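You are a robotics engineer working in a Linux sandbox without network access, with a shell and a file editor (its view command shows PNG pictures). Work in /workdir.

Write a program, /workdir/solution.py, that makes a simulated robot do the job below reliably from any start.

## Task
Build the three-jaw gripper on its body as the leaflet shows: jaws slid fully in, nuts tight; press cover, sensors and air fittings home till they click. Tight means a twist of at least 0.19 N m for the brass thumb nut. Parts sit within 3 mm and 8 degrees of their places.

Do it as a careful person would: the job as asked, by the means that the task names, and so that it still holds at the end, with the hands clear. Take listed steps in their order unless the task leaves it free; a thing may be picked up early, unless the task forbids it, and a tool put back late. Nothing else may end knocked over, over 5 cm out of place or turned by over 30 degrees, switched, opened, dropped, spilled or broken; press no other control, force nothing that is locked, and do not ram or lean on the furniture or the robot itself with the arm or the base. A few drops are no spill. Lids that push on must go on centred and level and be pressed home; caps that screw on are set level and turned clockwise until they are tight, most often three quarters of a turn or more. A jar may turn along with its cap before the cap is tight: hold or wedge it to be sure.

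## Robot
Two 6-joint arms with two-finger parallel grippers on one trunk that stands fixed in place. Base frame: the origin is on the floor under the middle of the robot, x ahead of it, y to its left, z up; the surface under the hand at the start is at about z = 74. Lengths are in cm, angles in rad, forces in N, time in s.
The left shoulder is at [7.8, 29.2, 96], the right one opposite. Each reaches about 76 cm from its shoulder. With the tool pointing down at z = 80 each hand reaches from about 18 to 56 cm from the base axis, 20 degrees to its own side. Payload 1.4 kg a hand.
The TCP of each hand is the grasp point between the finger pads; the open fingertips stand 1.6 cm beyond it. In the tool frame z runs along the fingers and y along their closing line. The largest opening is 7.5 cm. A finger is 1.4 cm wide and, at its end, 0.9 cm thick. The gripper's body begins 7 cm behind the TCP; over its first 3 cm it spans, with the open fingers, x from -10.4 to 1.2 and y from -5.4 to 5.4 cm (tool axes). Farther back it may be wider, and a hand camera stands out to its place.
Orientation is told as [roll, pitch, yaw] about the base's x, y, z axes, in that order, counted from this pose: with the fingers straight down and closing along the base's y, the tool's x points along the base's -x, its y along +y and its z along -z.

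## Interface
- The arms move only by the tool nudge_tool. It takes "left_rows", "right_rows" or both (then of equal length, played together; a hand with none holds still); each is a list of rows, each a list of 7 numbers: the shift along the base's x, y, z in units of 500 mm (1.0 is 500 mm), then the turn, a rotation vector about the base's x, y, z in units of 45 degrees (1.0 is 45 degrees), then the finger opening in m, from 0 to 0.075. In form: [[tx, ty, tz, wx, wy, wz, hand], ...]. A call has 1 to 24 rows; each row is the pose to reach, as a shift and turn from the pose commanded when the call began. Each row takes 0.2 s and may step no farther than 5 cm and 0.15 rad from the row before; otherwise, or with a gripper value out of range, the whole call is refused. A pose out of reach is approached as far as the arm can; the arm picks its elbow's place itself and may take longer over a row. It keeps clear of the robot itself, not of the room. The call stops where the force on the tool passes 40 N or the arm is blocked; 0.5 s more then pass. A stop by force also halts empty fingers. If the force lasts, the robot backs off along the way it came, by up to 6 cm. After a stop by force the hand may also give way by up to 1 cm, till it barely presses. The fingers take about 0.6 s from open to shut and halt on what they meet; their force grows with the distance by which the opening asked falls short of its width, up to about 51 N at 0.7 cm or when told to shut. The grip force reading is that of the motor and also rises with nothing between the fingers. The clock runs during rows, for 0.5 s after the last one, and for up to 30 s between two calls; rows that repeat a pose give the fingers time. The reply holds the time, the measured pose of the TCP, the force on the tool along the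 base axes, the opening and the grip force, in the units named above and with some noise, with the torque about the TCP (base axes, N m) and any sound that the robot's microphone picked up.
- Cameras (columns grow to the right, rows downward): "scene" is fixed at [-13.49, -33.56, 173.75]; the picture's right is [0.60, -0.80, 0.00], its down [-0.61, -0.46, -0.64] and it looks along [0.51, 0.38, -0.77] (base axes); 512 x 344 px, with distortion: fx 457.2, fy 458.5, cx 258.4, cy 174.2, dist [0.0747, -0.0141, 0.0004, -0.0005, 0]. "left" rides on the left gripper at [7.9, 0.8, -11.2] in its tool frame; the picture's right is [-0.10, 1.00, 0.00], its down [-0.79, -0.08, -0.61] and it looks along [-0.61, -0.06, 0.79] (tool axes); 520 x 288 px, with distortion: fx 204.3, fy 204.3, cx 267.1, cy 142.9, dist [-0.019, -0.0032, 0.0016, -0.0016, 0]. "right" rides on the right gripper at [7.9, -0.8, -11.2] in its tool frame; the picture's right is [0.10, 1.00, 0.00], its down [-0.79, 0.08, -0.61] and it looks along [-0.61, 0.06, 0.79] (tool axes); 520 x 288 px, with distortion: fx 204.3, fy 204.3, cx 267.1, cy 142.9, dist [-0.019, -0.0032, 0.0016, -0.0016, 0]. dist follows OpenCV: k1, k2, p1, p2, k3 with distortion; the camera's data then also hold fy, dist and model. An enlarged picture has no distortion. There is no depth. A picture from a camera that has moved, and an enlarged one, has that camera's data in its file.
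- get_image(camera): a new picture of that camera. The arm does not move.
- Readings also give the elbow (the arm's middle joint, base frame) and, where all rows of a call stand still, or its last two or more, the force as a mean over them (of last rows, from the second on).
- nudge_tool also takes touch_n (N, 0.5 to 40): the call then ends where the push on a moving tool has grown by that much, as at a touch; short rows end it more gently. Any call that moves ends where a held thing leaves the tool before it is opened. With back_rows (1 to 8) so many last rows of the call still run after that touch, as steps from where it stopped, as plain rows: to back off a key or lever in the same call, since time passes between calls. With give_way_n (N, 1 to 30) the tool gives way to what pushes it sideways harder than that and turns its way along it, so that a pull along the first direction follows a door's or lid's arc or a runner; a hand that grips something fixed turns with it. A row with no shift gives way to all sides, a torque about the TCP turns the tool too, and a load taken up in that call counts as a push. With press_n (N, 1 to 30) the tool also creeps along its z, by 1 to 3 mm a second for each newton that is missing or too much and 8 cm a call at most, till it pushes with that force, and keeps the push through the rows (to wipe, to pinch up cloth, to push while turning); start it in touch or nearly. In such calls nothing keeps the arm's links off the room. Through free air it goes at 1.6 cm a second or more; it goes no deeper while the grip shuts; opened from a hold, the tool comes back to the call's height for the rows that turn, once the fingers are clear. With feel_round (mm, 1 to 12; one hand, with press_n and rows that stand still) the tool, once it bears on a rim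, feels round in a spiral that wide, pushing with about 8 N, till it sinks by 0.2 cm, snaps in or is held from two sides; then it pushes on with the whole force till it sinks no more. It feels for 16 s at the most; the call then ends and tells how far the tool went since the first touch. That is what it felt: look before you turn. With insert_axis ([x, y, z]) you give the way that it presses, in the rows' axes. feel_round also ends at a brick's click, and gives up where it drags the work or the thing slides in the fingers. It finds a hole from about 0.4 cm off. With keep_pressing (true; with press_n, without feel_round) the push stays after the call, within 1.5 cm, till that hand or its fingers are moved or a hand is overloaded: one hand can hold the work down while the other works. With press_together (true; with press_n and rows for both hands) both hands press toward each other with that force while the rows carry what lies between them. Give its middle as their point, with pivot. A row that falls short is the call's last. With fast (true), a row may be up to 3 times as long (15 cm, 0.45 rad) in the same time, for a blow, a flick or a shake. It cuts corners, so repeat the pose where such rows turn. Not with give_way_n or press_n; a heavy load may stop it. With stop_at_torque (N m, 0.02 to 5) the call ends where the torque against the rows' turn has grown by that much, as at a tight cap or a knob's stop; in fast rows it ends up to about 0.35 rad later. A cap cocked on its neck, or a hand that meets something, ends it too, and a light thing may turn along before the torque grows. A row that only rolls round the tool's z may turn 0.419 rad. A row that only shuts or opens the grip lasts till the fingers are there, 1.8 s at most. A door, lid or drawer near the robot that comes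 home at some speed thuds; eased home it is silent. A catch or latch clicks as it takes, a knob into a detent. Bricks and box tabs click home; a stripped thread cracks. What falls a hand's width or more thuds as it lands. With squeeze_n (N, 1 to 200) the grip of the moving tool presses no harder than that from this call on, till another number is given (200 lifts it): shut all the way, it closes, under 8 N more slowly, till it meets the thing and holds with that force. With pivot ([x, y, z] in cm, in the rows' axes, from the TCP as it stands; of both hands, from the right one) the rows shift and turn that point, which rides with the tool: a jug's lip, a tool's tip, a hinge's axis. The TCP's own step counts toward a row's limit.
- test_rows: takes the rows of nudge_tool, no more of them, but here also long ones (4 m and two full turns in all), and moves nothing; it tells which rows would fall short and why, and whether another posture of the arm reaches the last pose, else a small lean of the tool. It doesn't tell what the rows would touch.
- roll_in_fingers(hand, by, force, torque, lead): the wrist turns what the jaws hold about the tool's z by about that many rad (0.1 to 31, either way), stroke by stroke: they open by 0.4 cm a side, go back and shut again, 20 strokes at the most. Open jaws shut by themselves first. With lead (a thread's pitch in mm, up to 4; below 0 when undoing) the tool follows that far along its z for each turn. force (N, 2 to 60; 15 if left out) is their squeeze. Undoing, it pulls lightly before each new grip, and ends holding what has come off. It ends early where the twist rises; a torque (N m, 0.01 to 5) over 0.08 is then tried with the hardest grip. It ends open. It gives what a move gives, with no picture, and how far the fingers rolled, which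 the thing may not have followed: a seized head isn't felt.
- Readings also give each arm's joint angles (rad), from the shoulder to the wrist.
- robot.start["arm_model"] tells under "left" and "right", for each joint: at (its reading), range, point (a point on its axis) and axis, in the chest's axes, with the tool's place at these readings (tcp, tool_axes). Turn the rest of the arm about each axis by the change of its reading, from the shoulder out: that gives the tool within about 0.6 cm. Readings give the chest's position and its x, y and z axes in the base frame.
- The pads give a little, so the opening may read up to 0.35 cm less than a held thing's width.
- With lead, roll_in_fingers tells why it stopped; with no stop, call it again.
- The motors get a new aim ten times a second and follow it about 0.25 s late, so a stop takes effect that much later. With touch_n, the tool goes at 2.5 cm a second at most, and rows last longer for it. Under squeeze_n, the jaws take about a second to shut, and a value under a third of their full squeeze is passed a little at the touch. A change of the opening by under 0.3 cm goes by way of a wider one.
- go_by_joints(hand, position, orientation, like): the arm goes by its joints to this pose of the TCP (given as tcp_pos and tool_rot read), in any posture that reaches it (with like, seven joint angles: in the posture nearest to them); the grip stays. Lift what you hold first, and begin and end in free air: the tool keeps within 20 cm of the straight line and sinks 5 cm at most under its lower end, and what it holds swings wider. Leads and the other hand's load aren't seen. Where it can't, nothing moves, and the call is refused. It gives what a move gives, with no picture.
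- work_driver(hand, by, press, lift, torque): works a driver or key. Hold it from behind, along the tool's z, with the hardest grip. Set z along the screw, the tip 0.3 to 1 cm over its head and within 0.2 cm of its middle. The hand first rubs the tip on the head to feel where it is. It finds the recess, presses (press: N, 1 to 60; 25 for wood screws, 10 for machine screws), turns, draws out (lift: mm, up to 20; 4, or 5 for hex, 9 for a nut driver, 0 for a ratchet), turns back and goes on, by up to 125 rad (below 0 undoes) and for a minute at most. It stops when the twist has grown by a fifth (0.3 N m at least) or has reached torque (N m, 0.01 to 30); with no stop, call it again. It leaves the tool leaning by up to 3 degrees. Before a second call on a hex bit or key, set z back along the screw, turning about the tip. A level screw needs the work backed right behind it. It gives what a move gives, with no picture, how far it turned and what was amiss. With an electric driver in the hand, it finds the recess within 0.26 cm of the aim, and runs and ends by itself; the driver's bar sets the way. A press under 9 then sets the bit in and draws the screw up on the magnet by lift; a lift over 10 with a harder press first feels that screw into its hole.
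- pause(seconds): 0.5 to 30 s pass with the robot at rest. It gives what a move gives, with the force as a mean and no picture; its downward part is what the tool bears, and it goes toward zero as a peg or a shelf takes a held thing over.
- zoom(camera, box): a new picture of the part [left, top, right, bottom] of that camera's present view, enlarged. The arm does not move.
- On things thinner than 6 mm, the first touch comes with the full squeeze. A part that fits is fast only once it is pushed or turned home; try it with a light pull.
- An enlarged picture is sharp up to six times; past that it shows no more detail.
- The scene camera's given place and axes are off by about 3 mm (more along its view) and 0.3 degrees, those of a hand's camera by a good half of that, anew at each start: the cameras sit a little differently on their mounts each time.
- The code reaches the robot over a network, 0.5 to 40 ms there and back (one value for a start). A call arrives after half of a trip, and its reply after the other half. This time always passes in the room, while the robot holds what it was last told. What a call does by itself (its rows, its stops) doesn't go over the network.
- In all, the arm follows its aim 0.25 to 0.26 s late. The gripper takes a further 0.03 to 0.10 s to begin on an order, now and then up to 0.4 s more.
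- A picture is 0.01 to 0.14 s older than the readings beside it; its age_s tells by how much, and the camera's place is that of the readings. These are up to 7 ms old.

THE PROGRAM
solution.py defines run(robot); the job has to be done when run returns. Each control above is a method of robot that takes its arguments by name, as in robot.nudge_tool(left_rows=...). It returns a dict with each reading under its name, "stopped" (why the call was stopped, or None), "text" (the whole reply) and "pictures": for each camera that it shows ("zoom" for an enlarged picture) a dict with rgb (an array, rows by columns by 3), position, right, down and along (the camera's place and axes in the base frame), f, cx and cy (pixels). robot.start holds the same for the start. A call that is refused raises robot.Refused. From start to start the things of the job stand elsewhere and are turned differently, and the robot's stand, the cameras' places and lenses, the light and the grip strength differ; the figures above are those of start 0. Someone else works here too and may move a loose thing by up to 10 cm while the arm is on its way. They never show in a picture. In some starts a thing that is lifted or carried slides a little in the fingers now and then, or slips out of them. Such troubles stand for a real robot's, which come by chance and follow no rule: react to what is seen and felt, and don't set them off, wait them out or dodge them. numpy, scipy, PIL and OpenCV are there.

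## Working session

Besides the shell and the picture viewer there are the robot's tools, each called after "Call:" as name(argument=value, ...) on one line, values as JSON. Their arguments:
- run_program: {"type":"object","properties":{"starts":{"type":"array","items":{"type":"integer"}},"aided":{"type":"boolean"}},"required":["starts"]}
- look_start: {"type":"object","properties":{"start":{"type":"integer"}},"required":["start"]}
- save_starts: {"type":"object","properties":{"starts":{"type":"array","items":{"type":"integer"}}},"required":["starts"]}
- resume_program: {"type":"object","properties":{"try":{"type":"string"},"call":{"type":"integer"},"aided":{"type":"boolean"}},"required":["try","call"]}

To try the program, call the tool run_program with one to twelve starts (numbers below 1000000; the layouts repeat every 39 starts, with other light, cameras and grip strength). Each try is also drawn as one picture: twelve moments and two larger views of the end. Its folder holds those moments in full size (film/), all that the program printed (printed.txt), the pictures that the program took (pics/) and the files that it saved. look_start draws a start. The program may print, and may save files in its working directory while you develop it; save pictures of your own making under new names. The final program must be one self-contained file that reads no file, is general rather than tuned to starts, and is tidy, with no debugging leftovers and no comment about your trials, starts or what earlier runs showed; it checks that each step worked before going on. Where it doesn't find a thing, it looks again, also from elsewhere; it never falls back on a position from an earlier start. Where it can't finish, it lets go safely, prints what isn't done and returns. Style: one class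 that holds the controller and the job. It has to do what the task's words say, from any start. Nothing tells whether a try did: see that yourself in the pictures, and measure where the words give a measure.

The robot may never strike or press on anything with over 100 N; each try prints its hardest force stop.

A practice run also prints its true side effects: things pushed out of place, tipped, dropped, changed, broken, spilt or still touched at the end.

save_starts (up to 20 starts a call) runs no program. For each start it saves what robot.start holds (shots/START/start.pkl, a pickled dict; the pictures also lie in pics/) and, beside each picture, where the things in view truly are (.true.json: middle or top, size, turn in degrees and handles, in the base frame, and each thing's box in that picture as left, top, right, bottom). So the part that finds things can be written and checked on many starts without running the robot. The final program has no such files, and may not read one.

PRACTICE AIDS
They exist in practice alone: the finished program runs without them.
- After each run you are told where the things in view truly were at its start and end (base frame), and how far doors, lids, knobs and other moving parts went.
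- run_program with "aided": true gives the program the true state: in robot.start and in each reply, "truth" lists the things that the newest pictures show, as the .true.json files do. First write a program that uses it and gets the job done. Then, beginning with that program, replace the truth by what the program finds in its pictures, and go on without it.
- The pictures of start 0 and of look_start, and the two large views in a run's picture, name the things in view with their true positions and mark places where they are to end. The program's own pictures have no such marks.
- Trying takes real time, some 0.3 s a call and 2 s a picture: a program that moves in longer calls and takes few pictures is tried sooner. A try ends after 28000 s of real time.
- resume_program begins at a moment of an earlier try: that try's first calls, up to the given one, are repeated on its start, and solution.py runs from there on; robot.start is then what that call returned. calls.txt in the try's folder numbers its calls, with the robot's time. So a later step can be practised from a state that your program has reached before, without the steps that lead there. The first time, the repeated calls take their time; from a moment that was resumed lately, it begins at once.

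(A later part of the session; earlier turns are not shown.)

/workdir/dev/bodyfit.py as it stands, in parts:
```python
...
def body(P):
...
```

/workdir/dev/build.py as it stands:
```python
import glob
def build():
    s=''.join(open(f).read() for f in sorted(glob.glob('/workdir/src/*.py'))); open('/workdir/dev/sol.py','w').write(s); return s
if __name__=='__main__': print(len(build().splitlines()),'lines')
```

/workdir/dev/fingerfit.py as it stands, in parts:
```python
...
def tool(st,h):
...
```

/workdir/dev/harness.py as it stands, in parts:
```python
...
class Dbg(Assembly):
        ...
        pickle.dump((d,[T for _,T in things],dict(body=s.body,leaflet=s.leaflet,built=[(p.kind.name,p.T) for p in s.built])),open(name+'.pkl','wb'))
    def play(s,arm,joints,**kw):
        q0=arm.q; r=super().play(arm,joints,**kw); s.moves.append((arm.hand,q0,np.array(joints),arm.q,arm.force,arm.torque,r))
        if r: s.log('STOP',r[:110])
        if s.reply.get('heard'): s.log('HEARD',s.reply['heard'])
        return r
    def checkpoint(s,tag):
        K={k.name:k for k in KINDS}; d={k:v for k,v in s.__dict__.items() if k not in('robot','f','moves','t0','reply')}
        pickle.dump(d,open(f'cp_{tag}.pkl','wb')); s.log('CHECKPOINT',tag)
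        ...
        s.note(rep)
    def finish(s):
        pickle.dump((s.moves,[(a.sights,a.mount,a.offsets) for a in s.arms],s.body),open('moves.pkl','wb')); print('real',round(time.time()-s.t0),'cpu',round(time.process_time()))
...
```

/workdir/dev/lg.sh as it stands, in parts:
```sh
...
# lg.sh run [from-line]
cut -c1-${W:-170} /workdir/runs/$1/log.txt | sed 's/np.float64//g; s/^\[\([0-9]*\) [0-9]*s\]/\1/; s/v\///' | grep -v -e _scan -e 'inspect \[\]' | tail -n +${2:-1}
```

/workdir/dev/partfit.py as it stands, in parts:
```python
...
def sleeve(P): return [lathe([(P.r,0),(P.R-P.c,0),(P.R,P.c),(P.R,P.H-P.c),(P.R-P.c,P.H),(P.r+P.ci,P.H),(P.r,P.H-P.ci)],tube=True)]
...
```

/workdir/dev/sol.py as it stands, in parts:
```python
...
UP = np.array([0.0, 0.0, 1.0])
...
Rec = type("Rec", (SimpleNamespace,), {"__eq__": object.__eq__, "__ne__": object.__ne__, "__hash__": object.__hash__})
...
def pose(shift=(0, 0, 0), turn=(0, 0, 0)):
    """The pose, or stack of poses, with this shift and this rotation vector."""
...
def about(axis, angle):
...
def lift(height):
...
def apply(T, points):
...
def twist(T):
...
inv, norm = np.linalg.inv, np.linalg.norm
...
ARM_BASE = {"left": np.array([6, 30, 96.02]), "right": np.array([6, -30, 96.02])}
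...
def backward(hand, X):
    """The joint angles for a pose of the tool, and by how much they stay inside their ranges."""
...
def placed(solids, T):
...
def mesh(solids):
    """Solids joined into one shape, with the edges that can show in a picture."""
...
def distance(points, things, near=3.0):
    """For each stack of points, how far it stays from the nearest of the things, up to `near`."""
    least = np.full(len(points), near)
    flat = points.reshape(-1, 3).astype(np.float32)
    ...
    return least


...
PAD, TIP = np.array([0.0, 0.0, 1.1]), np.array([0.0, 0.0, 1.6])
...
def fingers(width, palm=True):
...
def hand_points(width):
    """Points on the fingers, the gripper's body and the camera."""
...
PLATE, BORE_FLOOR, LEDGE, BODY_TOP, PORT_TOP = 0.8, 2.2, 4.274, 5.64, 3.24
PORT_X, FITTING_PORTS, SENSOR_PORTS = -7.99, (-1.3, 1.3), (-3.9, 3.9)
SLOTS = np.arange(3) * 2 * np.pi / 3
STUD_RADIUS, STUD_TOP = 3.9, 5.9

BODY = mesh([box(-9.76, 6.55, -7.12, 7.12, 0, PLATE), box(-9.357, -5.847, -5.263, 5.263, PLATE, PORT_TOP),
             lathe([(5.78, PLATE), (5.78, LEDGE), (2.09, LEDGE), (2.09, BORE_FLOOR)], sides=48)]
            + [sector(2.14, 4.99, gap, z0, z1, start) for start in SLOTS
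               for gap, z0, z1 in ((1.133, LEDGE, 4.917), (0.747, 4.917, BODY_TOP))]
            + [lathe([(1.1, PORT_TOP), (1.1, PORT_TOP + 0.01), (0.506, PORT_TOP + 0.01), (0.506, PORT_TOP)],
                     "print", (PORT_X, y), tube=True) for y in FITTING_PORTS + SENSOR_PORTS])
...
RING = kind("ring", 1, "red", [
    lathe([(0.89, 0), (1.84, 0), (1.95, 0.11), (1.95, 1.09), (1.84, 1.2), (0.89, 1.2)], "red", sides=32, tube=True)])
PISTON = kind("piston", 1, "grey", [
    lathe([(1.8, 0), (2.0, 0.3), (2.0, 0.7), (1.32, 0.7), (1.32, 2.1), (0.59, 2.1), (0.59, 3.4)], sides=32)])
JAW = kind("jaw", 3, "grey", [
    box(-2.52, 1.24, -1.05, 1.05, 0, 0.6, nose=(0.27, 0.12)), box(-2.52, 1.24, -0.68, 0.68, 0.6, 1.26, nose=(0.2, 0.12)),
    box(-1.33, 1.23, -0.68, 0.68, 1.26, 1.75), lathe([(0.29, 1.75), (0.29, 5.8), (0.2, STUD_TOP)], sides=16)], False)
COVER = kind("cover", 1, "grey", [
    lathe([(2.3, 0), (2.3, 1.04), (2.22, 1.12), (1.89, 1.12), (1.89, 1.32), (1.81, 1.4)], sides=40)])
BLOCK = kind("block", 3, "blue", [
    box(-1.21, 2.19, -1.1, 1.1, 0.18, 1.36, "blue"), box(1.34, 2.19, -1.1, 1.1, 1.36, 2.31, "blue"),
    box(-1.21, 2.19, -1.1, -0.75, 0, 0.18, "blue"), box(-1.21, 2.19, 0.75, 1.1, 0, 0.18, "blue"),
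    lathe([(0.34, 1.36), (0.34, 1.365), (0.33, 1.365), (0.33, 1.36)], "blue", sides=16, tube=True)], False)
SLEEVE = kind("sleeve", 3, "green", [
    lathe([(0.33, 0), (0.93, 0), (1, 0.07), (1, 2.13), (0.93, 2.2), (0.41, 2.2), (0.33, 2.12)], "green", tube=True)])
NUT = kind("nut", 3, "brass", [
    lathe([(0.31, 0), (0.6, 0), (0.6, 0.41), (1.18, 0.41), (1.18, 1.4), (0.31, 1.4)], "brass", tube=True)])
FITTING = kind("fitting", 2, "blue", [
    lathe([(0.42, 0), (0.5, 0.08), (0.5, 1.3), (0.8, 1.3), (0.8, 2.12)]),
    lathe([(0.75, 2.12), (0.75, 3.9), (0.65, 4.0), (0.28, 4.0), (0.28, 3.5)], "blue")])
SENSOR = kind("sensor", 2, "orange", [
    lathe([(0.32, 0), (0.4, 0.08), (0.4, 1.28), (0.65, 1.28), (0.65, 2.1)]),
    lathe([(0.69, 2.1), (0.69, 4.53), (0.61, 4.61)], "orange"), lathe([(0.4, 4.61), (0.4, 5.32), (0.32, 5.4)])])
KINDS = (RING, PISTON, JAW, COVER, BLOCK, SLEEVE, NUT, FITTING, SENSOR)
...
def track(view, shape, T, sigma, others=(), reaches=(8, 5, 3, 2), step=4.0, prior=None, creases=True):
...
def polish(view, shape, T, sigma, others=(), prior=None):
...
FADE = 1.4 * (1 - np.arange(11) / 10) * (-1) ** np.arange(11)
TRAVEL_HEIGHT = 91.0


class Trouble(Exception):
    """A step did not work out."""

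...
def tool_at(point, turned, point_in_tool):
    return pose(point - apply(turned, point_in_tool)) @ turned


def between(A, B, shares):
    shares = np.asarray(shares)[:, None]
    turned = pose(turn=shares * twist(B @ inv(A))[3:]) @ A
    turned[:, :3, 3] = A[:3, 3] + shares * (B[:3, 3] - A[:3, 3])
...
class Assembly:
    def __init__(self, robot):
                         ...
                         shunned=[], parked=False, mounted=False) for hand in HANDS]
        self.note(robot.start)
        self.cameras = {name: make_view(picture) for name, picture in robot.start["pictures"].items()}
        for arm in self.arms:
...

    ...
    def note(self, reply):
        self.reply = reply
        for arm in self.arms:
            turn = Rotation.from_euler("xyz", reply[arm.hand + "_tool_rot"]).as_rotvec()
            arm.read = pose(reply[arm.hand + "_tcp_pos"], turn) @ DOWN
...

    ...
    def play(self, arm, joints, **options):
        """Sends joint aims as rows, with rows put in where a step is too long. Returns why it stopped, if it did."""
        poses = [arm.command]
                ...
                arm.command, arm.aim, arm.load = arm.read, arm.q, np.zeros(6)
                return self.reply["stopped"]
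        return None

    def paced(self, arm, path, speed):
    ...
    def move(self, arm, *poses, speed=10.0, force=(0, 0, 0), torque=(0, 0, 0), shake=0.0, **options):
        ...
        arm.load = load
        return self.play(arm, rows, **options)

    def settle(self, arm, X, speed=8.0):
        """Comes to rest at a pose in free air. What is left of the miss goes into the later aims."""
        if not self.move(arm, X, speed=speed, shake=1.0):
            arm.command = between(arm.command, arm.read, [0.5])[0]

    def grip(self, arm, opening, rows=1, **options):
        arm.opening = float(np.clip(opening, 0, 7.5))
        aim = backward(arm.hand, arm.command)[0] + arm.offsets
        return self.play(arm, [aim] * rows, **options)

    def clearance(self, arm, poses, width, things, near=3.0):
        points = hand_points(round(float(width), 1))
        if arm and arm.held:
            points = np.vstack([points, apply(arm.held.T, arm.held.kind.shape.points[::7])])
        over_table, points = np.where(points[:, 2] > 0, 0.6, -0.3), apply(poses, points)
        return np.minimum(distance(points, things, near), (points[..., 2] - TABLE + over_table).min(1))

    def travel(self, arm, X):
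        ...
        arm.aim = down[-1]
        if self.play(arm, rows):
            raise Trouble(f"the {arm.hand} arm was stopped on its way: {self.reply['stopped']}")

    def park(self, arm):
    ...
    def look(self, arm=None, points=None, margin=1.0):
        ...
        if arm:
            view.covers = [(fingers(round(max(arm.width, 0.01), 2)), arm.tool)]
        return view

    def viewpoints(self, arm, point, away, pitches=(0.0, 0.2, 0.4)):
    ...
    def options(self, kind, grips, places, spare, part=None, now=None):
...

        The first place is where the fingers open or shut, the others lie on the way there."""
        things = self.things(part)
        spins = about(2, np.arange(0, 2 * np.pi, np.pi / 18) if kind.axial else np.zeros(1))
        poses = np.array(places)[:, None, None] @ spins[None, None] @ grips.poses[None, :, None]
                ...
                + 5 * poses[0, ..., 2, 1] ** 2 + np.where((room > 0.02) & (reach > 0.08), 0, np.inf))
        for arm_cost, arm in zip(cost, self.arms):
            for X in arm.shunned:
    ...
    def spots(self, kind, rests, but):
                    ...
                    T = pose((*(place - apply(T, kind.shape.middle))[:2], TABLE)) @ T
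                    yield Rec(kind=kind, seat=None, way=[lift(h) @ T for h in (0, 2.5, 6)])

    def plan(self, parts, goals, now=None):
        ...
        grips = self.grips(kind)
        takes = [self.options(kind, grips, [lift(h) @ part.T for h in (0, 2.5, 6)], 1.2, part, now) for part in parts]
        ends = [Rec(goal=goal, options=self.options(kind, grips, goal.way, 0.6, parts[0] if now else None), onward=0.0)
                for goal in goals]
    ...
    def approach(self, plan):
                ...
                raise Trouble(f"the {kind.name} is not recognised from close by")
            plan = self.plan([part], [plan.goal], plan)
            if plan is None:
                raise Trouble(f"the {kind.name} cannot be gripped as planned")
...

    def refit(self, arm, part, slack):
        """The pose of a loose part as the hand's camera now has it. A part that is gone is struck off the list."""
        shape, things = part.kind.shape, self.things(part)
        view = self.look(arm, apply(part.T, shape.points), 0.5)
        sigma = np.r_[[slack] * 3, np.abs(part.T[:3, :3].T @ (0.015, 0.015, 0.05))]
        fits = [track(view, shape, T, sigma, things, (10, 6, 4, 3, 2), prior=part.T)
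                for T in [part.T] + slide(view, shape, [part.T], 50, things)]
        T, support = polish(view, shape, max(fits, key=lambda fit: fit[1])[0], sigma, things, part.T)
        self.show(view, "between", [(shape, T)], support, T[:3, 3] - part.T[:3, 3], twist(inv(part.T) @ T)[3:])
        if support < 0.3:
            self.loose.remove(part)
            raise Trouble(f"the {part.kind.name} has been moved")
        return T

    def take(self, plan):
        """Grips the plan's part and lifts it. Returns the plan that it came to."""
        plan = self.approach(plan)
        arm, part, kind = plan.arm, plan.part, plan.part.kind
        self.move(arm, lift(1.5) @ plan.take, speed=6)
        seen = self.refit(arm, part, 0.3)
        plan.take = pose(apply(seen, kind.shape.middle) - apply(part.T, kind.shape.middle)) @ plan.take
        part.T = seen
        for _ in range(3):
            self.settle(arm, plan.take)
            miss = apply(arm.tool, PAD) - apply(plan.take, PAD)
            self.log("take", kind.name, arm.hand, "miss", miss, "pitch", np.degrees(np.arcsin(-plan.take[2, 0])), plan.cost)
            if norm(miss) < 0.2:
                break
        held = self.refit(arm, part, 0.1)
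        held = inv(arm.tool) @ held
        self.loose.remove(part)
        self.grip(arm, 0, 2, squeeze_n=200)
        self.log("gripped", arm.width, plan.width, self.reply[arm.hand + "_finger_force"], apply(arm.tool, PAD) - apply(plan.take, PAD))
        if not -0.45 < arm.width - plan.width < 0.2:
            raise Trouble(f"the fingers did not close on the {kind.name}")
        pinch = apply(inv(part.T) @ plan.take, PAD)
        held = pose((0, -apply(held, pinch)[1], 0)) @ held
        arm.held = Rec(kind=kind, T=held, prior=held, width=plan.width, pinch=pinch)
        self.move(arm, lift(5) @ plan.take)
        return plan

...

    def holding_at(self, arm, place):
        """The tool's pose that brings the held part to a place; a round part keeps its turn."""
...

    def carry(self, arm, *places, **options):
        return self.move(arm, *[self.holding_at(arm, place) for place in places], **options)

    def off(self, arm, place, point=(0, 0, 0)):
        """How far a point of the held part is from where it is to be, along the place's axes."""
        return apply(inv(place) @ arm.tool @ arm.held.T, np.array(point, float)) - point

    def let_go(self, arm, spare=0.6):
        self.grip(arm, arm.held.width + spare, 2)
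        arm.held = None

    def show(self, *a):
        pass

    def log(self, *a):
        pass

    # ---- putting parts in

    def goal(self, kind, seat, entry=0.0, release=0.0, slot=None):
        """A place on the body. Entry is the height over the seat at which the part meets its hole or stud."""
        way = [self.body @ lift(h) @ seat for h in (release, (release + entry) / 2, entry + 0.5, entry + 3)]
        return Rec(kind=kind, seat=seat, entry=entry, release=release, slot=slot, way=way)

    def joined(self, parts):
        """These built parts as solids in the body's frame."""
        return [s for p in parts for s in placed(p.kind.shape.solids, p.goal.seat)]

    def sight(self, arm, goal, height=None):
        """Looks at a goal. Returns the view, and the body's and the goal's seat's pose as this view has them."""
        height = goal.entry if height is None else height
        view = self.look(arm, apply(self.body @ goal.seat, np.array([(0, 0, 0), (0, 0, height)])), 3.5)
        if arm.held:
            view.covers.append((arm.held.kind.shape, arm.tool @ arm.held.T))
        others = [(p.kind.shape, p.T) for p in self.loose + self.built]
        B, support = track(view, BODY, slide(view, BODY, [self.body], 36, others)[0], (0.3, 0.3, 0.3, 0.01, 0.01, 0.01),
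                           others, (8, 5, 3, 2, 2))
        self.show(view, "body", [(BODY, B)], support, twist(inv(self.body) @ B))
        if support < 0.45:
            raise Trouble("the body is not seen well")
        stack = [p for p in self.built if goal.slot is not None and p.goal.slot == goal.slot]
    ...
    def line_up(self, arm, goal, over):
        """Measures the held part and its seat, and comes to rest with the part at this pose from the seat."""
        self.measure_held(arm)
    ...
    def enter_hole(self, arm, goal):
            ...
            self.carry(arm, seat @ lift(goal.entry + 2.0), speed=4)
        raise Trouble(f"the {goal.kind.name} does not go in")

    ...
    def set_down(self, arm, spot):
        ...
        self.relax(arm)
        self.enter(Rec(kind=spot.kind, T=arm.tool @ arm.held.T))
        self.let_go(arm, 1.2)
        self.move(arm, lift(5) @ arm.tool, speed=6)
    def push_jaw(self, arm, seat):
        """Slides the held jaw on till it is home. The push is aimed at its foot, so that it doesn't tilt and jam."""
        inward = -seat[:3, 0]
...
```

```bash
cd /workdir && python3 - <<'E'
p='src/b_parts.py'; s=open(p).read()
s=s.replace("STUD_RADIUS, STUD_TOP = 3.9, 5.9","STUD_RADIUS, STUD_TOP = 3.84, 5.9")
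open(p,'w').write(s)

p='src/e_robot.py'; s=open(p).read()
s=s.replace('''        self.reply = reply
''','''        self.reply = reply
        self.clicked = self.clicked or any(word in str(reply.get("heard")) for word in ("snap", "click"))
''')
s=s.replace('''        self.note(robot.start)
''','''        self.clicked = False
        self.note(robot.start)
''')
s=s.replace('''where a step is too long. Returns why it stopped, if it did."""''','''where a step is too long."""''')
s=s.replace('''                return self.reply["stopped"]
        return None
''','''                raise Trouble(f"the {arm.hand} arm was stopped: {self.reply['stopped']}")
''')
s=s.replace("        return self.play(arm, rows, **options)","        self.play(arm, rows, **options)")
s=s.replace("        return self.play(arm, [aim] * rows, **options)","        self.play(arm, [aim] * rows, **options)")
s=s.replace('''        if not self.move(arm, X, speed=speed, shake=1.0):
            arm.command = between(arm.command, arm.read, [0.5])[0]
''','''        self.move(arm, X, speed=speed, shake=1.0)
        if norm(arm.tool[:3, 3] - X[:3, 3]) < 1.2:
            arm.command = between(arm.command, arm.read, [0.5])[0]

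    def reach(self, arm, X):
        """Settles with the fingers round a part, again if they come to rest too far off."""
        for _ in range(3):
            self.settle(arm, X)
            miss = norm(apply(arm.tool, PAD) - apply(X, PAD))
            self.log("reach", apply(arm.tool, PAD) - apply(X, PAD))
            if miss < 0.22:
                break
        if miss > 0.7:
            raise Trouble(f"the {arm.hand} hand does not get to its place")
''')
s=s.replace('''        if self.play(arm, rows):
            raise Trouble(f"the {arm.hand} arm was stopped on its way: {self.reply['stopped']}")
''','''        arm.load = np.zeros(6)
        self.play(arm, rows)
''')
s=s.replace('''            view.covers = [(fingers(round(max(arm.width, 0.01), 2)), arm.tool)]
''','''            view.covers = [(fingers(round(max(arm.width, 0.01), 2)), arm.tool)]
            view.covers += [(arm.held.kind.shape, arm.tool @ arm.held.T)] if arm.held else []
''')
open(p,'w').write(s)

p='src/f_map.py'; s=open(p).read()
a=s.index("        things = self.things(part)\n        spins"); b=s.index("        for arm_cost, arm in zip(cost, self.arms):")
s=s[:a]+'''        things, loose = self.things(part), [(p.kind.shape, p.T) for p in self.loose if p is not part]
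        spins = about(2, np.arange(0, 2 * np.pi, np.pi / 18) if kind.axial else np.zeros(1))
        poses = np.array(places)[:, None, None] @ spins[None, None] @ grips.poses[None, :, None]
        level = np.abs(poses[0, ..., 2, 1]) < 0.3
        reach = np.array([backward(arm.hand, poses)[1].min(0) for arm in self.arms])
        tried = level & (reach.max(0) > 0.08)
        room, berth = np.full((2, *tried.shape), -1.0)
        for width in np.unique(grips.widths):
            these = tried & (grips.widths == width)[:, None]
            if these.any():
                room[these] = np.min([self.clearance(None, P[these], width + spare, things, 1.5) for P in poses], 0)
                berth[these] = distance(apply(poses[0][these], hand_points(round(width + spare, 1))), loose, 2.5)
        cost = (0.15 / np.maximum(room, 0.02) + 0.8 / np.maximum(berth, 0.2) - 0.3 + 5 * poses[0, ..., 2, 1] ** 2
                + 0.08 / np.maximum(reach - 0.05, 0.01) + np.where((room > 0.02) & (reach > 0.08), 0, np.inf))
'''+s[b:]
s=s.replace("goal.way, 0.6, parts[0] if now else None)","goal.way, 0.9, parts[0] if now else None)")
s=s.replace("yield Rec(kind=kind, seat=None, way=[lift(h) @ T for h in (0, 2.5, 6)])","yield Rec(kind=kind, seat=None, way=rise(T))")
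s=s.replace("[lift(h) @ part.T for h in (0, 2.5, 6)]","rise(part.T)")
s=s.replace('''            plan = self.plan([part], [plan.goal], plan)
''','''            for other in [p for p in self.loose if p is not part and norm(p.T[:2, 3] - part.T[:2, 3]) < 7]:
                seen = self.inspect(arm, other.kind.colour, apply(other.T, other.kind.shape.middle), other.kind)
                if seen and seen.kind is other.kind and norm(seen.T[:3, 3] - other.T[:3, 3]) < 1.5:
                    other.T = seen.T
            plan = self.plan([part], [plan.goal], plan)
''')
a=s.index("    def refit(self"); b=s.index("    def holding_at(")
s=s[:a]+'''    def refit(self, arm, part, slack):
        """The pose of a part that lies between or before the open fingers, as the hand's camera now has it."""
        shape, things = part.kind.shape, self.things(part)
        view = self.look(arm, apply(part.T, shape.points), 0.5)
        sigma = np.r_[[slack] * 3, np.abs(part.T[:3, :3].T @ (0.015, 0.015, 0.05))]
        fits = [track(view, shape, T, sigma, things, (10, 6, 4, 3, 2), prior=part.T)
                for T in [part.T] + slide(view, shape, [part.T], 50, things)]
        T, support = polish(view, shape, max(fits, key=lambda fit: fit[1])[0], sigma, things, part.T)
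        self.show(view, "between", [(shape, T)], support, T[:3, 3] - part.T[:3, 3], twist(inv(part.T) @ T)[3:])
        if support < 0.3:
            self.loose = [p for p in self.loose if p is not part]
            raise Trouble(f"the {part.kind.name} has been moved")
        return T

    def close_on(self, plan):
        """Comes down round the plan's part, aiming anew on the way, and shuts the fingers on it."""
        arm, part, kind = plan.arm, plan.part, plan.part.kind
        pinch = apply(inv(part.T) @ plan.take, PAD)
        self.move(arm, lift(1.5) @ plan.take, speed=6)
        part.T = self.refit(arm, part, 0.3)
        self.reach(arm, tool_at(apply(part.T, pinch), plan.take, PAD))
        held = inv(arm.tool) @ self.refit(arm, part, 0.1)
        self.pinch(arm, plan.width, kind)
        arm.held = Rec(kind=kind, T=pose((0, -apply(held, pinch)[1], 0)) @ held, width=plan.width, pinch=pinch)

    def pinch(self, arm, width, kind):
        self.grip(arm, 0, 2, squeeze_n=200)
        self.log("gripped", kind.name, arm.hand, arm.width, width, "pitch", np.degrees(np.arcsin(-arm.tool[2, 0])))
        if not -0.45 < arm.width - width < 0.2:
            raise Trouble(f"the fingers did not close on the {kind.name}")

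    def take(self, plan):
        """Grips the plan's part and lifts it. Returns the plan that it came to."""
        plan = self.approach(plan)
        try:
            self.close_on(plan)
        except Trouble:
            plan.arm.shunned.append(plan.take)
            raise
        self.loose.remove(plan.part)
        self.move(plan.arm, lift(5) @ plan.take)
        return plan

    def measure_held(self, arm):
        """Finds the part between the fingers afresh, also where it has slid or turned."""
        held, shape = arm.held, arm.held.kind.shape
        if arm.width < held.width - 0.45 - 0.7 * (held.kind in (FITTING, SENSOR)):
            raise Trouble(f"the {held.kind.name} has slipped out of the fingers")
        last, others, sigma = arm.tool @ held.T, self.things(), np.array([0.15, 0.15, 0.15, 0.05, 0.05, 0.1])
        for margin, tilts, spins in ((0.5, (0, -0.12, 0.12), (0,)), (1.6, np.arange(-0.75, 0.8, 0.15), (0, -0.3, 0.3))):
            view = self.look(arm, apply(last, shape.points), margin)
            view.covers = view.covers[:1]
            turned = [pose(turn=a * inv(held.T)[:3, 1]) @ about(2, b)
                      for a in tilts for b in (spins if held.kind is JAW else (0,))]
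            guesses = slide(view, shape, last @ pose(held.pinch) @ np.array(turned) @ pose(-held.pinch),
                            40 + 40 * margin, others, keep=int(2 + 2 * margin))
            fits = [track(view, shape, T, sigma, others, (10, 7, 4, 3, 2)) for T in [last] + guesses]
            T, support = polish(view, shape, max(fits, key=lambda f: f[1])[0], sigma * (2, 2, 2, 1, 1, 1), others)
            self.show(view, "held", [(shape, T)], support, twist(inv(arm.tool) @ T @ inv(held.T)), apply(inv(arm.tool) @ T, held.pinch))
            if support > (0.45 if margin < 1 else 0.33):
                held.T = inv(arm.tool) @ T
                return
        raise Trouble(f"the {held.kind.name} is not recognised in the fingers")

'''+s[b:]
a=s.index("    def carry(self")
s=s[:a]+'''    def carry(self, arm, *places, **options):
        poses = [self.holding_at(arm, place) for place in places]
        if backward(arm.hand, np.array(poses))[1].min() < 0.01:
            raise Trouble(f"the {arm.held.kind.name} is held so that its place is out of reach")
        self.move(arm, *poses, **options)

    def off(self, arm, place, point=(0, 0, 0)):
        """How far a point of the held part is from where it is to be, along the place's axes."""
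        return apply(inv(place) @ arm.tool @ arm.held.T, np.array(point, float)) - point

    def bring(self, arm, goals):
        """Carries the held part to just over the goal that suits its grip best. Returns that goal."""
        held, k = arm.held, self.arms.index(arm)
        grip = Rec(poses=inv(held.T)[None], widths=np.array([held.width]))
        ways = [(*[x[k, 0] for x in self.options(held.kind, grip, goal.way, 0.7)], goal) for goal in goals]
        cost, put, goal = min(ways, key=lambda way: way[0], default=(np.inf, None, None))
        self.log("bring", cost, goal and goal.way[0][:3, 3])
        if not np.isfinite(cost):
            raise Trouble(f"the {held.kind.name} is held so that it cannot be put in")
        self.travel(arm, goal.way[-1] @ inv(goal.way[0]) @ put)
        return goal

    def relax(self, arm):
        """Aims the joints where they are, so that the hand no longer pushes on anything."""
        self.move(arm, arm.tool)

    def let_go(self, arm, spare=0.9, away=4.5):
        """Opens the fingers and lifts the hand off."""
        width, arm.held = arm.held.width if arm.held else arm.width, None
        self.grip(arm, width + spare, 2)
        self.move(arm, lift(away) @ arm.tool, speed=5)

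    def set_down(self, arm, spot):
        self.scan(arm)
        if distance(apply(spot.way[0], spot.kind.shape.points)[None], self.things())[0] < 1.5:
            raise Trouble("something has been put on the free spot")
        self.settle(arm, self.holding_at(arm, lift(0.7) @ spot.way[0]))
        for depth in (0.3, 0.7, 1.1):
            self.carry(arm, lift(-depth) @ spot.way[0], speed=1.5)
            self.log("set down", (arm.tool @ arm.held.T)[:3, 3] - spot.way[0][:3, 3], arm.force)
            if (arm.tool @ arm.held.T)[2, 3] - spot.way[0][2, 3] > 0.35 - depth:
                break
        self.relax(arm)
        self.enter(Rec(kind=spot.kind, T=pose((*((arm.tool @ arm.held.T) @ inv(spot.way[0]) @ spot.way[0][:, 3]
                                                 - spot.way[0][:, 3])[:2], 0)) @ spot.way[0]))
        self.let_go(arm, 1.2)

    def show(self, *a):
        pass

    def log(self, *a):
        pass

'''
s=s.replace('''        self.enter(Rec(kind=spot.kind, T=pose((*((arm.tool @ arm.held.T) @ inv(spot.way[0]) @ spot.way[0][:, 3]
                                                 - spot.way[0][:, 3])[:2], 0)) @ spot.way[0]))
''','''        self.enter(Rec(kind=spot.kind, T=arm.tool @ arm.held.T))
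''')
open(p,'w').write(s)

p='src/a_geom.py'; s=open(p).read()
s=s.replace("    least = np.full(len(points), near)","    least = np.full(len(points), float(near))")
open(p,'w').write(s)
p='src/e_robot.py'; s=open(p).read()
s=s.replace('''    return pose(point - apply(turned, point_in_tool)) @ turned
''','''    return pose(point - apply(turned, point_in_tool)) @ turned


def rise(T):
    return [lift(height) @ T for height in (0, 2.5, 6)]
''')
open(p,'w').write(s)
E
cat > src/g_skills.py <<'E'
    # ---- seeing the work

    def stack(self, slot):
        return [part for part in self.built if slot is not None and part.goal.slot == slot]

    def find_stack(self, view, B, stack):
        """The pose of a jaw with what is on it, which may have slid out of its slot a little."""
        foot, shift = stack[0].goal.seat, B @ inv(self.body)
        shape = mesh([s for p in stack for s in placed(p.kind.shape.solids, inv(foot) @ p.goal.seat)])
        others = [(BODY, B)] + [(p.kind.shape, shift @ p.T) for p in self.loose + self.built if p not in stack]
        fits = [track(view, shape, B @ foot @ pose((x, 0, 0)), (0.3, 0.05, 0.03, 0.005, 0.005, 0.015), others,
                      (6, 4, 3, 2), 3) for x in (0, 0.2, 0.45, 0.8, 1.2, 1.7, 2.2)]
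        T, support = max(fits, key=lambda fit: fit[1])
        self.show(view, "stack", [(shape, T)], support, twist(inv(B @ foot) @ T))
        if support < 0.25:
            raise Trouble("a jaw is not seen well")
        for part in stack:
            part.T = inv(shift) @ T @ inv(foot) @ part.goal.seat
        return T

    def sight(self, arm, goal):
        """Looks at a goal. Returns the view, and the body's and the seat's pose as this view has them."""
        view = self.look(arm, apply(self.body @ goal.seat, np.array([(0, 0, 0), (0, 0, goal.entry)])), 3.5)
        others = [(p.kind.shape, p.T) for p in self.loose + self.built]
        fits = [track(view, BODY, T, (0.3, 0.3, 0.3, 0.01, 0.01, 0.01), others, (8, 5, 3, 2, 2))
                for T in [self.body] + slide(view, BODY, [self.body], 40, others)]
        B, support = max(fits, key=lambda fit: fit[1])
        self.show(view, "body", [(BODY, B)], support, twist(inv(self.body) @ B))
        if support < 0.4:
            raise Trouble("the body is not seen well")
        below = [part for part in self.stack(goal.slot) if part.goal is not goal]
        if not below:
            return view, B, B @ goal.seat
        return view, B, self.find_stack(view, B, below) @ inv(below[0].goal.seat) @ goal.seat

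    def locate(self, arm, part):
        """Finds a part that has been put in. Returns its pose as the view has it, and its twist from its seat."""
        goal, shape = part.goal, part.kind.shape
        view, B, seat = self.sight(arm, goal)
        others = [(other, B @ inv(self.body) @ T) for other, T in self.things(part)]
        shifts = [(x, 0, 0) for x in np.arange(0, 4.1, 0.4)] if part.kind is JAW else [
            (0, 0, z) for z in np.arange(0, goal.entry + 0.1, 0.35)]
        fits = [track(view, shape, T, (0.15, 0.15, 0.2, 0.04, 0.04, 0.08), others, (8, 5, 3, 2, 2), 3)
                for T in seat @ pose(shifts)]
        T, support = max(fits, key=lambda fit: fit[1] - 0.03 * norm(fit[0][:3, 3] - seat[:3, 3]))
        miss = twist(inv(seat) @ T) * (1, 1, 1, 1, 1, not part.kind.axial)
        self.show(view, "done", [(shape, T)], part.kind.name, support, miss)
        if support < 0.35:
            return None, None
        part.T = self.body @ inv(B) @ T
        return T, miss

    def view_of(self, goal, turn):
        """Brings a camera to see a goal; each turn gives another view. Returns the arm."""
        middle = apply(self.body @ goal.seat, (0, 0, 1.0))
        choices = [(abs(q[5] - 0.7 * (-1) ** turn * (turn > 0)) + 0.05 * norm(middle - ARM_BASE[arm.hand]), arm, X)
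                   for arm in self.arms for away in (18, 21, 24)
                   for X, q in zip(*self.viewpoints(arm, middle, away, (0.2, 0.35, 0.5)))]
        if not choices:
            raise Trouble(f"no view of the {goal.kind.name}")
        _, arm, X = min(choices, key=lambda choice: choice[0])
        self.travel(arm, X)
        return arm

    # ---- putting parts in

    def line_up(self, arm, goal, over):
        """Measures the held part and its seat, and comes to rest with the part at this pose from the seat."""
        self.measure_held(arm)
        seat = self.sight(arm, goal)[2]
        self.carry(arm, seat @ over, speed=6, shake=1.0)
        self.measure_held(arm)
        return self.sight(arm, goal)[2]

    def dips(self, arm, goal):
        """Dips the held part at its hole or stud again and again, each time allowing for the last miss.

        Whenever it may have entered, this yields the seat and the pose that the part was aimed at."""
        for aims in ([(0, 0), (0, 0)], [(0, 0), (0.12, 0), (-0.12, 0)], [(0, 0), (0, 0.12), (0, -0.12)]):
            seat, shift = self.line_up(arm, goal, lift(goal.entry + 0.8)), np.zeros(3)
            for aim in aims:
                mouth = seat @ pose((*aim, goal.entry))
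                for _ in range(4):
                    self.carry(arm, mouth @ pose(shift + 0.7 * UP), mouth @ pose(shift - 0.7 * UP), speed=1.5)
                    miss = self.off(arm, mouth)
                    self.log("dip", aim, miss)
                    if miss[2] < -0.34 or norm(miss[:2]) < 0.09:
                        yield seat, mouth @ pose(shift - 0.7 * UP)
                        break
                    shift[:2] -= 0.6 * np.clip(miss[:2], -0.4, 0.4)
            self.carry(arm, seat @ lift(goal.entry + 2.0), speed=4)
        raise Trouble(f"the {goal.kind.name} does not go in")

    def enter_hole(self, arm, goal, push):
        """Finds the hole or stud, so that the held part sinks under this push. Returns the seat."""
        for seat, aim in self.dips(arm, goal):
            self.carry(arm, aim @ lift(-0.15), speed=1.5, force=-push * UP)
            self.log("probe", self.off(arm, seat @ lift(goal.entry)))
            if self.off(arm, seat)[2] < goal.entry - 0.5 - 0.03 * push:
                return seat
        return None

    def lower_in(self, arm, goal):
        """Lowers the held part into the bore or onto a stud, and lets it go."""
        seat = self.enter_hole(arm, goal, 0.0 if goal.kind is RING else 1.0)
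        force = seat[:3, :3] @ (-0.5 * (goal.slot is not None), 0, -1.5)
        for k in range(9):
            height = self.off(arm, seat)[2]
            if height < goal.release + 0.05:
                break
            self.carry(arm, seat @ lift(max(height - 1.5, goal.release - 0.1)), speed=2, force=force, shake=0.5 * (k > 3))
            self.log("lower", self.off(arm, seat))
        if self.off(arm, seat)[2] > goal.release + 0.6:
            raise Trouble(f"the {goal.kind.name} sticks on its way down")
        self.relax(arm)
        self.let_go(arm)

    def press_in(self, arm, goal):
        """Presses the held part in, harder and harder, till it clicks."""
        self.clicked = False
        seat = self.enter_hole(arm, goal, 1.0 if goal.kind is COVER else 6.0)
        for push in (4, 7, 10, 14, 18, 22, 25)[goal.kind is not COVER:]:
            if self.clicked:
                break
            self.carry(arm, seat @ lift(max(self.off(arm, seat)[2] - 0.3, 0)), speed=2, force=-push * UP)
            self.log("press", push, self.off(arm, seat))
        if not self.clicked:
            raise Trouble(f"the {goal.kind.name} does not click")
        goal.clicked = True
        self.relax(arm)
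        self.let_go(arm)

    def push_jaw(self, arm, seat):
        """Slides the held jaw on till it is home. The push is aimed at its foot, so that it doesn't tilt and jam."""
        inward = -seat[:3, 0]
        for k in range(8):
            out = self.off(arm, seat)[0]
            last = out < 0.9
            self.carry(arm, seat @ pose((max(out - 1.5, 0), 0, 0)), speed=1.5, force=inward * (3 if last else 2),
                       shake=0.6 * (last or k > 3))
            self.log("push", self.off(arm, seat), twist(inv(seat) @ arm.tool @ arm.held.T)[3:])
            if last and self.off(arm, seat)[0] < 0.1:
                break
        for push in (1.5, 0.5):
            self.move(arm, arm.tool, force=push * inward)

    def slide_in(self, arm, goal):
        """Sets the held jaw's nose on the ledge before its slot and slides it in."""
        for _ in range(4):
            seat, shift = self.line_up(arm, goal, pose((MOUTH, 0, 0.7))), np.zeros(3)
            for _ in range(6):
                mouth = seat @ pose(shift + (MOUTH, 0, 0))
                self.carry(arm, mouth @ lift(0.7), mouth @ lift(-0.25), speed=1.5)
                miss = self.off(arm, seat @ pose((MOUTH, 0, 0)), (-2.5, 0, 0))
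                self.log("land", miss)
                if abs(miss[1]) < 0.1 and abs(miss[0]) < 0.2:
                    break
                shift[:2] -= 0.6 * np.clip(miss[:2], -0.4, 0.4)
            for out, force in ((3.3, (-1, 0, -1.5)), (2.5, (-1.5, 0, -0.5))):
                self.carry(arm, seat @ pose((out, shift[1], 0)), speed=1.5, force=seat[:3, :3] @ force)
            self.measure_held(arm)
            nose = self.off(arm, seat, (-2.5, 0, 0))
            self.log("nose", nose, twist(inv(seat) @ arm.tool @ arm.held.T)[3:])
            if nose[0] < 3.1:
                self.push_jaw(arm, seat)
                self.let_go(arm, 1.0)
                return
            self.back_out(arm, goal)
        raise Trouble("the jaw does not enter its slot")

    def start_nut(self, arm, goal):
        """Sets the held nut level on its stud, starts it on the thread and lets it go."""
        for seat, _ in self.dips(arm, goal):
            self.measure_held(arm)
            seat = self.sight(arm, goal)[2]
            miss = self.off(arm, seat)
            self.log("perch", miss)
            if norm(miss[:2]) < 0.13 and miss[2] < goal.entry - 0.05:
                poses = pose(seat[:3, 3]) @ about(2, -np.arange(0, 1.3, 0.2)) @ pose(-seat[:3, 3]) @ arm.tool
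                free = np.cumprod(backward(arm.hand, poses)[1] > 0.03).astype(bool)
                self.move(arm, arm.tool, *poses[free], force=seat[:3, :3] @ (-0.5, 0, -2))
                self.relax(arm)
                self.let_go(arm, 1.2, 3.0)
                return

    def back_out(self, arm, goal):
        """Takes the held part out of its slot or hole, or off its stud."""
        seat = self.body @ goal.seat
        self.relax(arm)
        out, _, height = self.off(arm, seat)
        if goal.kind is JAW and height < 1 and out < MOUTH + 0.5:
            self.move(arm, pose((MOUTH + 0.6 - out) * seat[:3, 0]) @ arm.tool, speed=2, force=1.5 * seat[:3, 0])
        self.move(arm, lift(max(goal.entry + 2.5 - height, 0.5)) @ arm.tool, speed=3)

    # ---- finishing what has been put in

    def regrip(self, part):
        """Grips a part that is on the body. Returns the arm."""
        grips = self.grips(part.kind)
        cost, poses = self.options(part.kind, grips, rise(part.T), 1.2, part)
        a, g = np.unravel_index((cost + grips.dislike).argmin(), cost.shape)
        if not np.isfinite(cost[a, g]):
            raise Trouble(f"the {part.kind.name} cannot be gripped again")
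        plan = Rec(arm=self.arms[a], part=part, take=poses[a, g], width=grips.widths[g])
        plan.arm.opening = plan.width + 1.2
        self.travel(plan.arm, lift(5) @ plan.take)
        self.close_on(plan)
        return plan.arm

    def slide_home(self, slot):
        """Grips the topmost part on a jaw and pushes the jaw fully in."""
        stack = self.stack(slot)
        arm = self.regrip(stack[-1])
        width, arm.held = arm.held.width, None
        view, B, seat = self.sight(arm, stack[0].goal)
        arm.held = Rec(kind=JAW, T=inv(arm.tool) @ self.find_stack(view, B, stack), width=width)
        try:
            self.push_jaw(arm, seat)
        finally:
            self.let_go(arm, 1.2)
        return arm

    def stroke(self, arm, nut):
        """The longest free clockwise sweep of the tool round a nut, as turns of the tool a tenth of a rad apart."""
        best, things = [], self.things(nut)
        for pitch in (0.15, 0.0, 0.3, -0.15, 0.45, 0.6, -0.3):
            turns = leaning(-np.arange(0, 4 * np.pi, 0.1), pitch)
            poses = tool_at(apply(nut.T, NUT_GRIP) + np.array([[[0, 0, 3]], [[0, 0, 0]]]), turns, PAD)
            free = (backward(arm.hand, poses)[1].min(0) > 0.13) & (self.clearance(None, poses[1], 3.7, things) > 0.5)
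            for first, last in np.flatnonzero(np.diff(np.r_[0, free, 0])).reshape(-1, 2):
                best = turns[first:last] if last - first > len(best) + 3 else best
        return best

    def turn_nut(self, arm, poses, inward, pace, idle):
        """One stroke with the nut gripped, in pieces that get short once the twist grows. Idle collects the
        readings of the free turning. Returns how many of the poses were used, and whether the nut is tight."""
        done, firm = 0, 0
        while done < len(poses) - 1:
            piece = poses[done + 1:done + 1 + pace]
            done += len(piece)
            self.move(arm, *piece, force=0.7 * inward - UP)
            reading = (arm.torque + np.cross(arm.tool[:3, 3] - apply(arm.tool, PAD), arm.force) / 100)[2]
            torque = reading - np.median(idle)
            self.log("twist", done, reading, torque) if torque > 0.09 else None
            firm = firm + 1 if torque > TIGHT + 0.04 else 0
            if firm > 2 or (firm > 1 and torque > TIGHT + 0.13):
                return done, True
            if torque > 0.1:
                pace = 1
            else:
                idle.append(reading)
                pace = max(pace, 3)
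        return done, False

    def tighten(self, nut):
        """Turns a nut down stroke by stroke till it is tight on its sleeve. Returns the arm."""
        arm, turns = max(((arm, self.stroke(arm, nut)) for arm in self.arms),
                         key=lambda choice: len(choice[1]) * (1.0 if choice[0].parked else 1.3))
        self.log("stroke", arm.hand, len(turns), len(turns) and np.degrees(np.arcsin(-turns[0][2, 0])))
        if len(turns) < 5:
            raise Trouble("there is no room to turn a nut")
        inward, idle = -(self.body @ nut.goal.seat)[:3, 0], [0.1] * 3
        arm.opening = 3.7
        self.travel(arm, tool_at(apply(nut.T, NUT_GRIP) + 3 * UP, turns[0], PAD))
        for _ in range(600 // len(turns)):
            T, miss = self.locate(arm, nut)
            if T is None or norm(miss[:2]) > 0.4:
                raise Trouble("the nut is not seen on its stud")
            poses = tool_at(apply(T, NUT_GRIP), turns, PAD)
            self.reach(arm, poses[0])
            self.pinch(arm, NUT.holds[0][1], NUT)
            done, tight = self.turn_nut(arm, poses, inward, 13 if miss[2] > 0.35 else 3, idle)
            if tight:
                for push in (2.5, 1.5, 0.5):
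                    self.move(arm, arm.tool, force=push * inward)
                self.let_go(arm, 1.3, 3.0)
                nut.tight = miss[2] < 0.35
                return arm
            self.relax(arm)
            self.grip(arm, 3.7, 2)
            self.move(arm, *poses[done::-1])
        raise Trouble("a nut does not get tight")

    def finish(self, part, arm=None):
        """Checks a part that has been put in and does one thing that it still needs. Returns the arm that did it,
        or None if nothing is left to do."""
        goal = part.goal
        for turn in range(3):
            arm = self.view_of(goal, turn) if turn or arm is None else arm
            T, miss = self.locate(arm, part)
            if T is not None or goal.clicked:
                break
        else:
            self.built.remove(part)
            raise Trouble(f"the {part.kind.name} is not in its place")
        if goal.clicked:
            part.T = self.body @ goal.seat
            return None
        if part.kind is NUT and not part.tight and norm(miss[:2]) < 0.3:
            return self.tighten(part)
        if goal.slot is not None and part.kind in (JAW, NUT):
            jaw = self.stack(goal.slot)[0]
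            return self.slide_home(goal.slot) if (inv(self.body @ jaw.goal.seat) @ jaw.T)[0, 3] > 0.18 else None
        if goal.skill != self.press_in and norm(miss[:3]) < 0.3 and norm(miss[3:]) < 0.13:
            return None
        arm = self.regrip(part)
        self.built.remove(part)
        self.put_in(arm, goal, True)
        return arm

E
cat > src/h_job.py <<'E'
    # ---- the steps

    def steps(self):
        """The leaflet's steps in their order, each as a list of goals.

        Entry is the height over its seat at which a part meets its hole or stud; it is let go at release."""
        def goals(kind, skill, seats, entry, release=0.0):
            way = [lift(h) for h in (release, (release + entry) / 2, entry + 0.5, entry + 3)]
            if kind is JAW:
                way = pose([(0, 0, 0), (MOUTH / 2, 0, 0), (MOUTH, 0, 0), (MOUTH, 0, 3)])
            if kind is NUT:
                way[1] = way[0] @ about(2, -0.8)
            return [Rec(kind=kind, skill=skill, seat=seat, entry=entry, release=release, way=self.body @ seat @ way,
                        slot=k if kind.count == 3 else None, clicked=False, done=False) for k, seat in enumerate(seats)]

        jaws = about(2, SLOTS) @ pose((STUD_RADIUS, 0, LEDGE))
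        return [goals(RING, self.lower_in, [lift(BORE_FLOOR)], BODY_TOP - BORE_FLOOR, 3.0),
                goals(PISTON, self.lower_in, [lift(BORE_FLOOR + 1.2)], BODY_TOP - BORE_FLOOR - 1.2, 0.15),
                goals(JAW, self.slide_in, jaws, 0.0),
                goals(COVER, self.press_in, [lift(BODY_TOP)], 1.16),
                goals(BLOCK, self.lower_in, jaws @ lift(1.4), STUD_TOP - 1.75),
                goals(SLEEVE, self.lower_in, jaws @ lift(2.83), STUD_TOP - 2.83, 0.4),
                goals(NUT, self.start_nut, jaws @ lift(5.03), STUD_TOP - 5.03, 0.6),
                goals(FITTING, self.press_in, pose([(PORT_X, y, PORT_TOP - 1.3) for y in FITTING_PORTS]), 1.3),
                goals(SENSOR, self.press_in, pose([(PORT_X, y, PORT_TOP - 1.3) for y in SENSOR_PORTS]), 1.3)]

    def still_held(self, arm):
        if arm.held and arm.width < min(arm.held.width - 0.45, 0.5 * arm.held.width):
            arm.held = None
        return arm.held is not None

    def put_in(self, arm, goal, again=False):
        """Does the goal's skill with the held part. If that fails, the part is taken out again."""
        try:
            if again:
                self.back_out(arm, goal)
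            goal.skill(arm, goal)
        except Trouble:
            arm.shunned.append(arm.tool)
            if self.still_held(arm):
                self.back_out(arm, goal)
            raise
        finally:
            if arm.held is None:
                self.built.append(Rec(kind=goal.kind, T=self.body @ goal.seat, goal=goal, tight=False))

    def fetch(self, goals, attempt):
        """Takes a part for one of the goals and puts it in, or sets it down where it can be gripped better."""
        kind = goals[0].kind
        if not any(part.kind is kind for part in self.loose):
            self.survey([kind], 3.0 * (-1) ** attempt * (attempt % 3))
        parts = [part for part in self.loose if part.kind is kind]
        plan = self.plan(parts, goals) if parts else None
        self.log("plan", kind.name, plan and (plan.cost, plan.arm.hand, plan.part.T[:3, 3], plan.goal.way[0][:3, 3]))
        if plan is None:
            self.loose = [part for part in self.loose if part not in parts]
            raise Trouble(f"no {kind.name} is found that can be gripped")
        plan = self.take(plan)
        self.measure_held(plan.arm)
        if plan.goal.seat is None:
            self.set_down(plan.arm, self.bring(plan.arm, [plan.goal]))
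        else:
            self.put_in(plan.arm, self.bring(plan.arm, goals))
        return plan.arm

    def recover(self):
        """Frees both hands: what they hold goes to a free spot of the table."""
        for arm in self.arms:
            for _ in range(3):
                try:
                    if self.still_held(arm):
                        kind = arm.held.kind
                        self.set_down(arm, self.bring(arm, list(self.spots(kind, kind.rests, None))))
                    elif not arm.parked:
                        self.relax(arm)
                        self.let_go(arm, 0.9 * (arm.opening == 0), max(0.5, min(5.0, TRAVEL_HEIGHT - arm.tool[2, 3])))
                    break
                except Trouble as trouble:
                    self.log("TROUBLE in recovery", trouble)

    def do_step(self, goals):
        """Works at a step till all its goals are seen to be met, or it has gone wrong too often."""
        arm, troubles = None, 0
        for _ in range(8 + 8 * len(goals)):
            begun = [part for part in self.built if part.goal in goals and not part.goal.done]
            try:
                if begun:
                    arm = self.finish(begun[0], arm)
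                    begun[0].goal.done = arm is None
                else:
                    arm = self.fetch([goal for goal in goals if not goal.done], troubles)
            except Trouble as trouble:
                print(f"Trying again: {trouble}.")
                self.log("TROUBLE", trouble)
                arm, troubles = None, troubles + 1
                self.recover()
            if all(goal.done for goal in goals):
                self.log("STEP DONE", goals[0].kind.name)
                return
        raise Trouble(f"the step with the {goals[0].kind.name} is not done, nor those after it")

    def work(self):
        try:
            self.prepare()
            self.survey(KINDS)
            steps = self.steps()
            for goals in steps:
                self.do_step(goals)
            nuts = next(goals for goals in steps if goals[0].kind is NUT)
            for goal in nuts:
                goal.done = False
            self.do_step(nuts)
            print("The gripper is built.")
        except Trouble as trouble:
            print(f"Not finished: {trouble}.")
            self.recover()
        for arm in self.arms:
            if not arm.parked:
                self.park(arm)


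def run(robot):
    Assembly(robot).work()
E
python3 - <<'E'
p='/workdir/src/e_robot.py'; s=open(p).read()
s=s.replace("TRAVEL_HEIGHT = 91.0\n","TRAVEL_HEIGHT = 91.0\nMOUTH = 4.0  # how far out of its seat a jaw stands with its nose before the slot\nNUT_GRIP = np.array([0.0, 0.0, 0.8])\nTIGHT = 0.19  # N m\n")
open(p,'w').write(s)
p='/workdir/dev/harness.py'; s=open(p).read()
a=s.index("    def play(s"); b=s.index("    def checkpoint")
s=s[:a]+'''    def play(s,arm,joints,**kw):
        q0=arm.q
        try: super().play(arm,joints,**kw)
        finally:
            s.moves.append((arm.hand,q0,np.array(joints),arm.q,arm.force,arm.torque,s.robot.n))
            if s.reply.get('heard'): s.log('HEARD',s.reply['heard'])
'''+s[b:]
s=s.replace("    def finish(s):","    def close(s):")
open(p,'w').write(s)
E
cat > dev/main.py <<'E'
import sys; sys.path.insert(0,'/workdir/dev')
from harness import *
def run(robot):
    s=Dbg(robot)
    try: s.work()
    except Exception: traceback.print_exc(file=sys.stdout)
    s.close()
E
cp dev/main.py solution.py; python3 dev/build.py; python3 -m pyflakes dev/sol.py 2>&1 | head; python3 -c "
import sys; sys.path.insert(0,'dev')
import sol"; cat dev/layouts.py | head -30
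```

```text
1695 lines
python3.13: No module named pyflakes
import json, numpy as np, pickle, cv2
from collections import Counter
allp={}
img=np.full((900,1400,3),255,np.uint8)
col={'red':(0,0,255),'steel':(128,128,128),'dark':(0,0,0),'blue':(255,0,0),'green':(0,160,0),'black':(128,0,128),'brass':(0,200,220),'orange':(0,128,255)}
names=Counter(); sizes={}
for s in range(39):
    for c in ('scene','left','right'):
        T=json.load(open(f'shots/{s}/pics/000_{c}.true.json'))['things']
        for t in T:
            sizes.setdefault(t['name'],set()).add(tuple(t['size'])+tuple(t['foot_top_z'])+(t['tilt'],))
    T=json.load(open(f'shots/{s}/pics/000_scene.true.json'))['things']
    for t in T:
        names[t['name']]+=1
        x,y,z=t['centre']
        cv2.circle(img,(int(700-y*10),int(880-x*10)),4,col[t['name'].split()[0]],-1)
        allp.setdefault(t['name'],[]).append(t['centre'])
    st=pickle.load(open(f'shots/{s}/start.pkl','rb'))
    print(s,len(T),T[0]['foot_top_z'][0],st['chest position'],st['left_tcp_pos'],st['right_tcp_pos'],st['pictures']['scene']['position'],st['pictures']['scene']['f'],st['pictures']['scene']['rgb'].shape,st['pictures']['left']['f'],st['pictures']['right']['f'],st['pictures']['left']['rgb'].shape,st['pictures']['left']['model'])
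for g in range(-70,71,10): cv2.line(img,(700-g*10,0),(700-g*10,900),(220,220,220)); cv2.putText(img,str(g),(700-g*10,890),0,.5,(0,0,0))
for g in range(0,81,10): cv2.line(img,(0,880-g*10),(1400,880-g*10),(220,220,220)); cv2.putText(img,str(g),(0,880-g*10),0,.5,(0,0,0))
cv2.imwrite('tmp/m.png',img)
print(names); 
for k,v in sizes.items(): print(k,sorted(v)[:4],len(v))
```

```bash
cd /workdir && python3 - <<'E'
p='src/f_map.py'; s=open(p).read()
s=s.replace('''        if arm.width < held.width - 0.45 - 0.7 * (held.kind in (FITTING, SENSOR)):
''','''        if not self.still_held(arm):
''')
open(p,'w').write(s)
p='src/g_skills.py'; s=open(p).read()
s=s.replace('''                return seat
        return None
''','''                return seat
''')
open(p,'w').write(s)
p='src/h_job.py'; s=open(p).read()
s=s.replace('''            for _ in range(3):
                try:
                    if self.still_held(arm):
                        kind = arm.held.kind
                        self.set_down(arm, self.bring(arm, list(self.spots(kind, kind.rests, None))))''','''            for attempt in range(3):
                try:
                    if self.still_held(arm):
                        kind = arm.held.kind
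                        self.set_down(arm, self.bring(arm, list(self.spots(kind, kind.rests[:1 + attempt], None))))''')
open(p,'w').write(s)
E
python3 dev/build.py
cat > dev/sum.py <<'E'
import sys,glob,re
# sum.py runprefix : one compact block per run
for d in sorted(glob.glob(f'/workdir/runs/{sys.argv[1]}*')):
    L=open(d+'/log.txt').read().splitlines(); print('==',d.split('/')[-1],L[-1][:14])
    print('  ',' '.join(re.sub(r'\[\d+ (\d+)s\] STEP DONE (\w+)',r'\2:\1',l) for l in L if 'STEP DONE' in l))
    T=[l[:150] for l in L if 'TROUBLE' in l or ('HEARD' in l and 'snap' not in l)]
    for l in T[:int(sys.argv[2]) if len(sys.argv)>2 else 10]: print('  ',l)
    if len(T)>10: print('   ..',len(T))
E
```

```text
1694 lines
```

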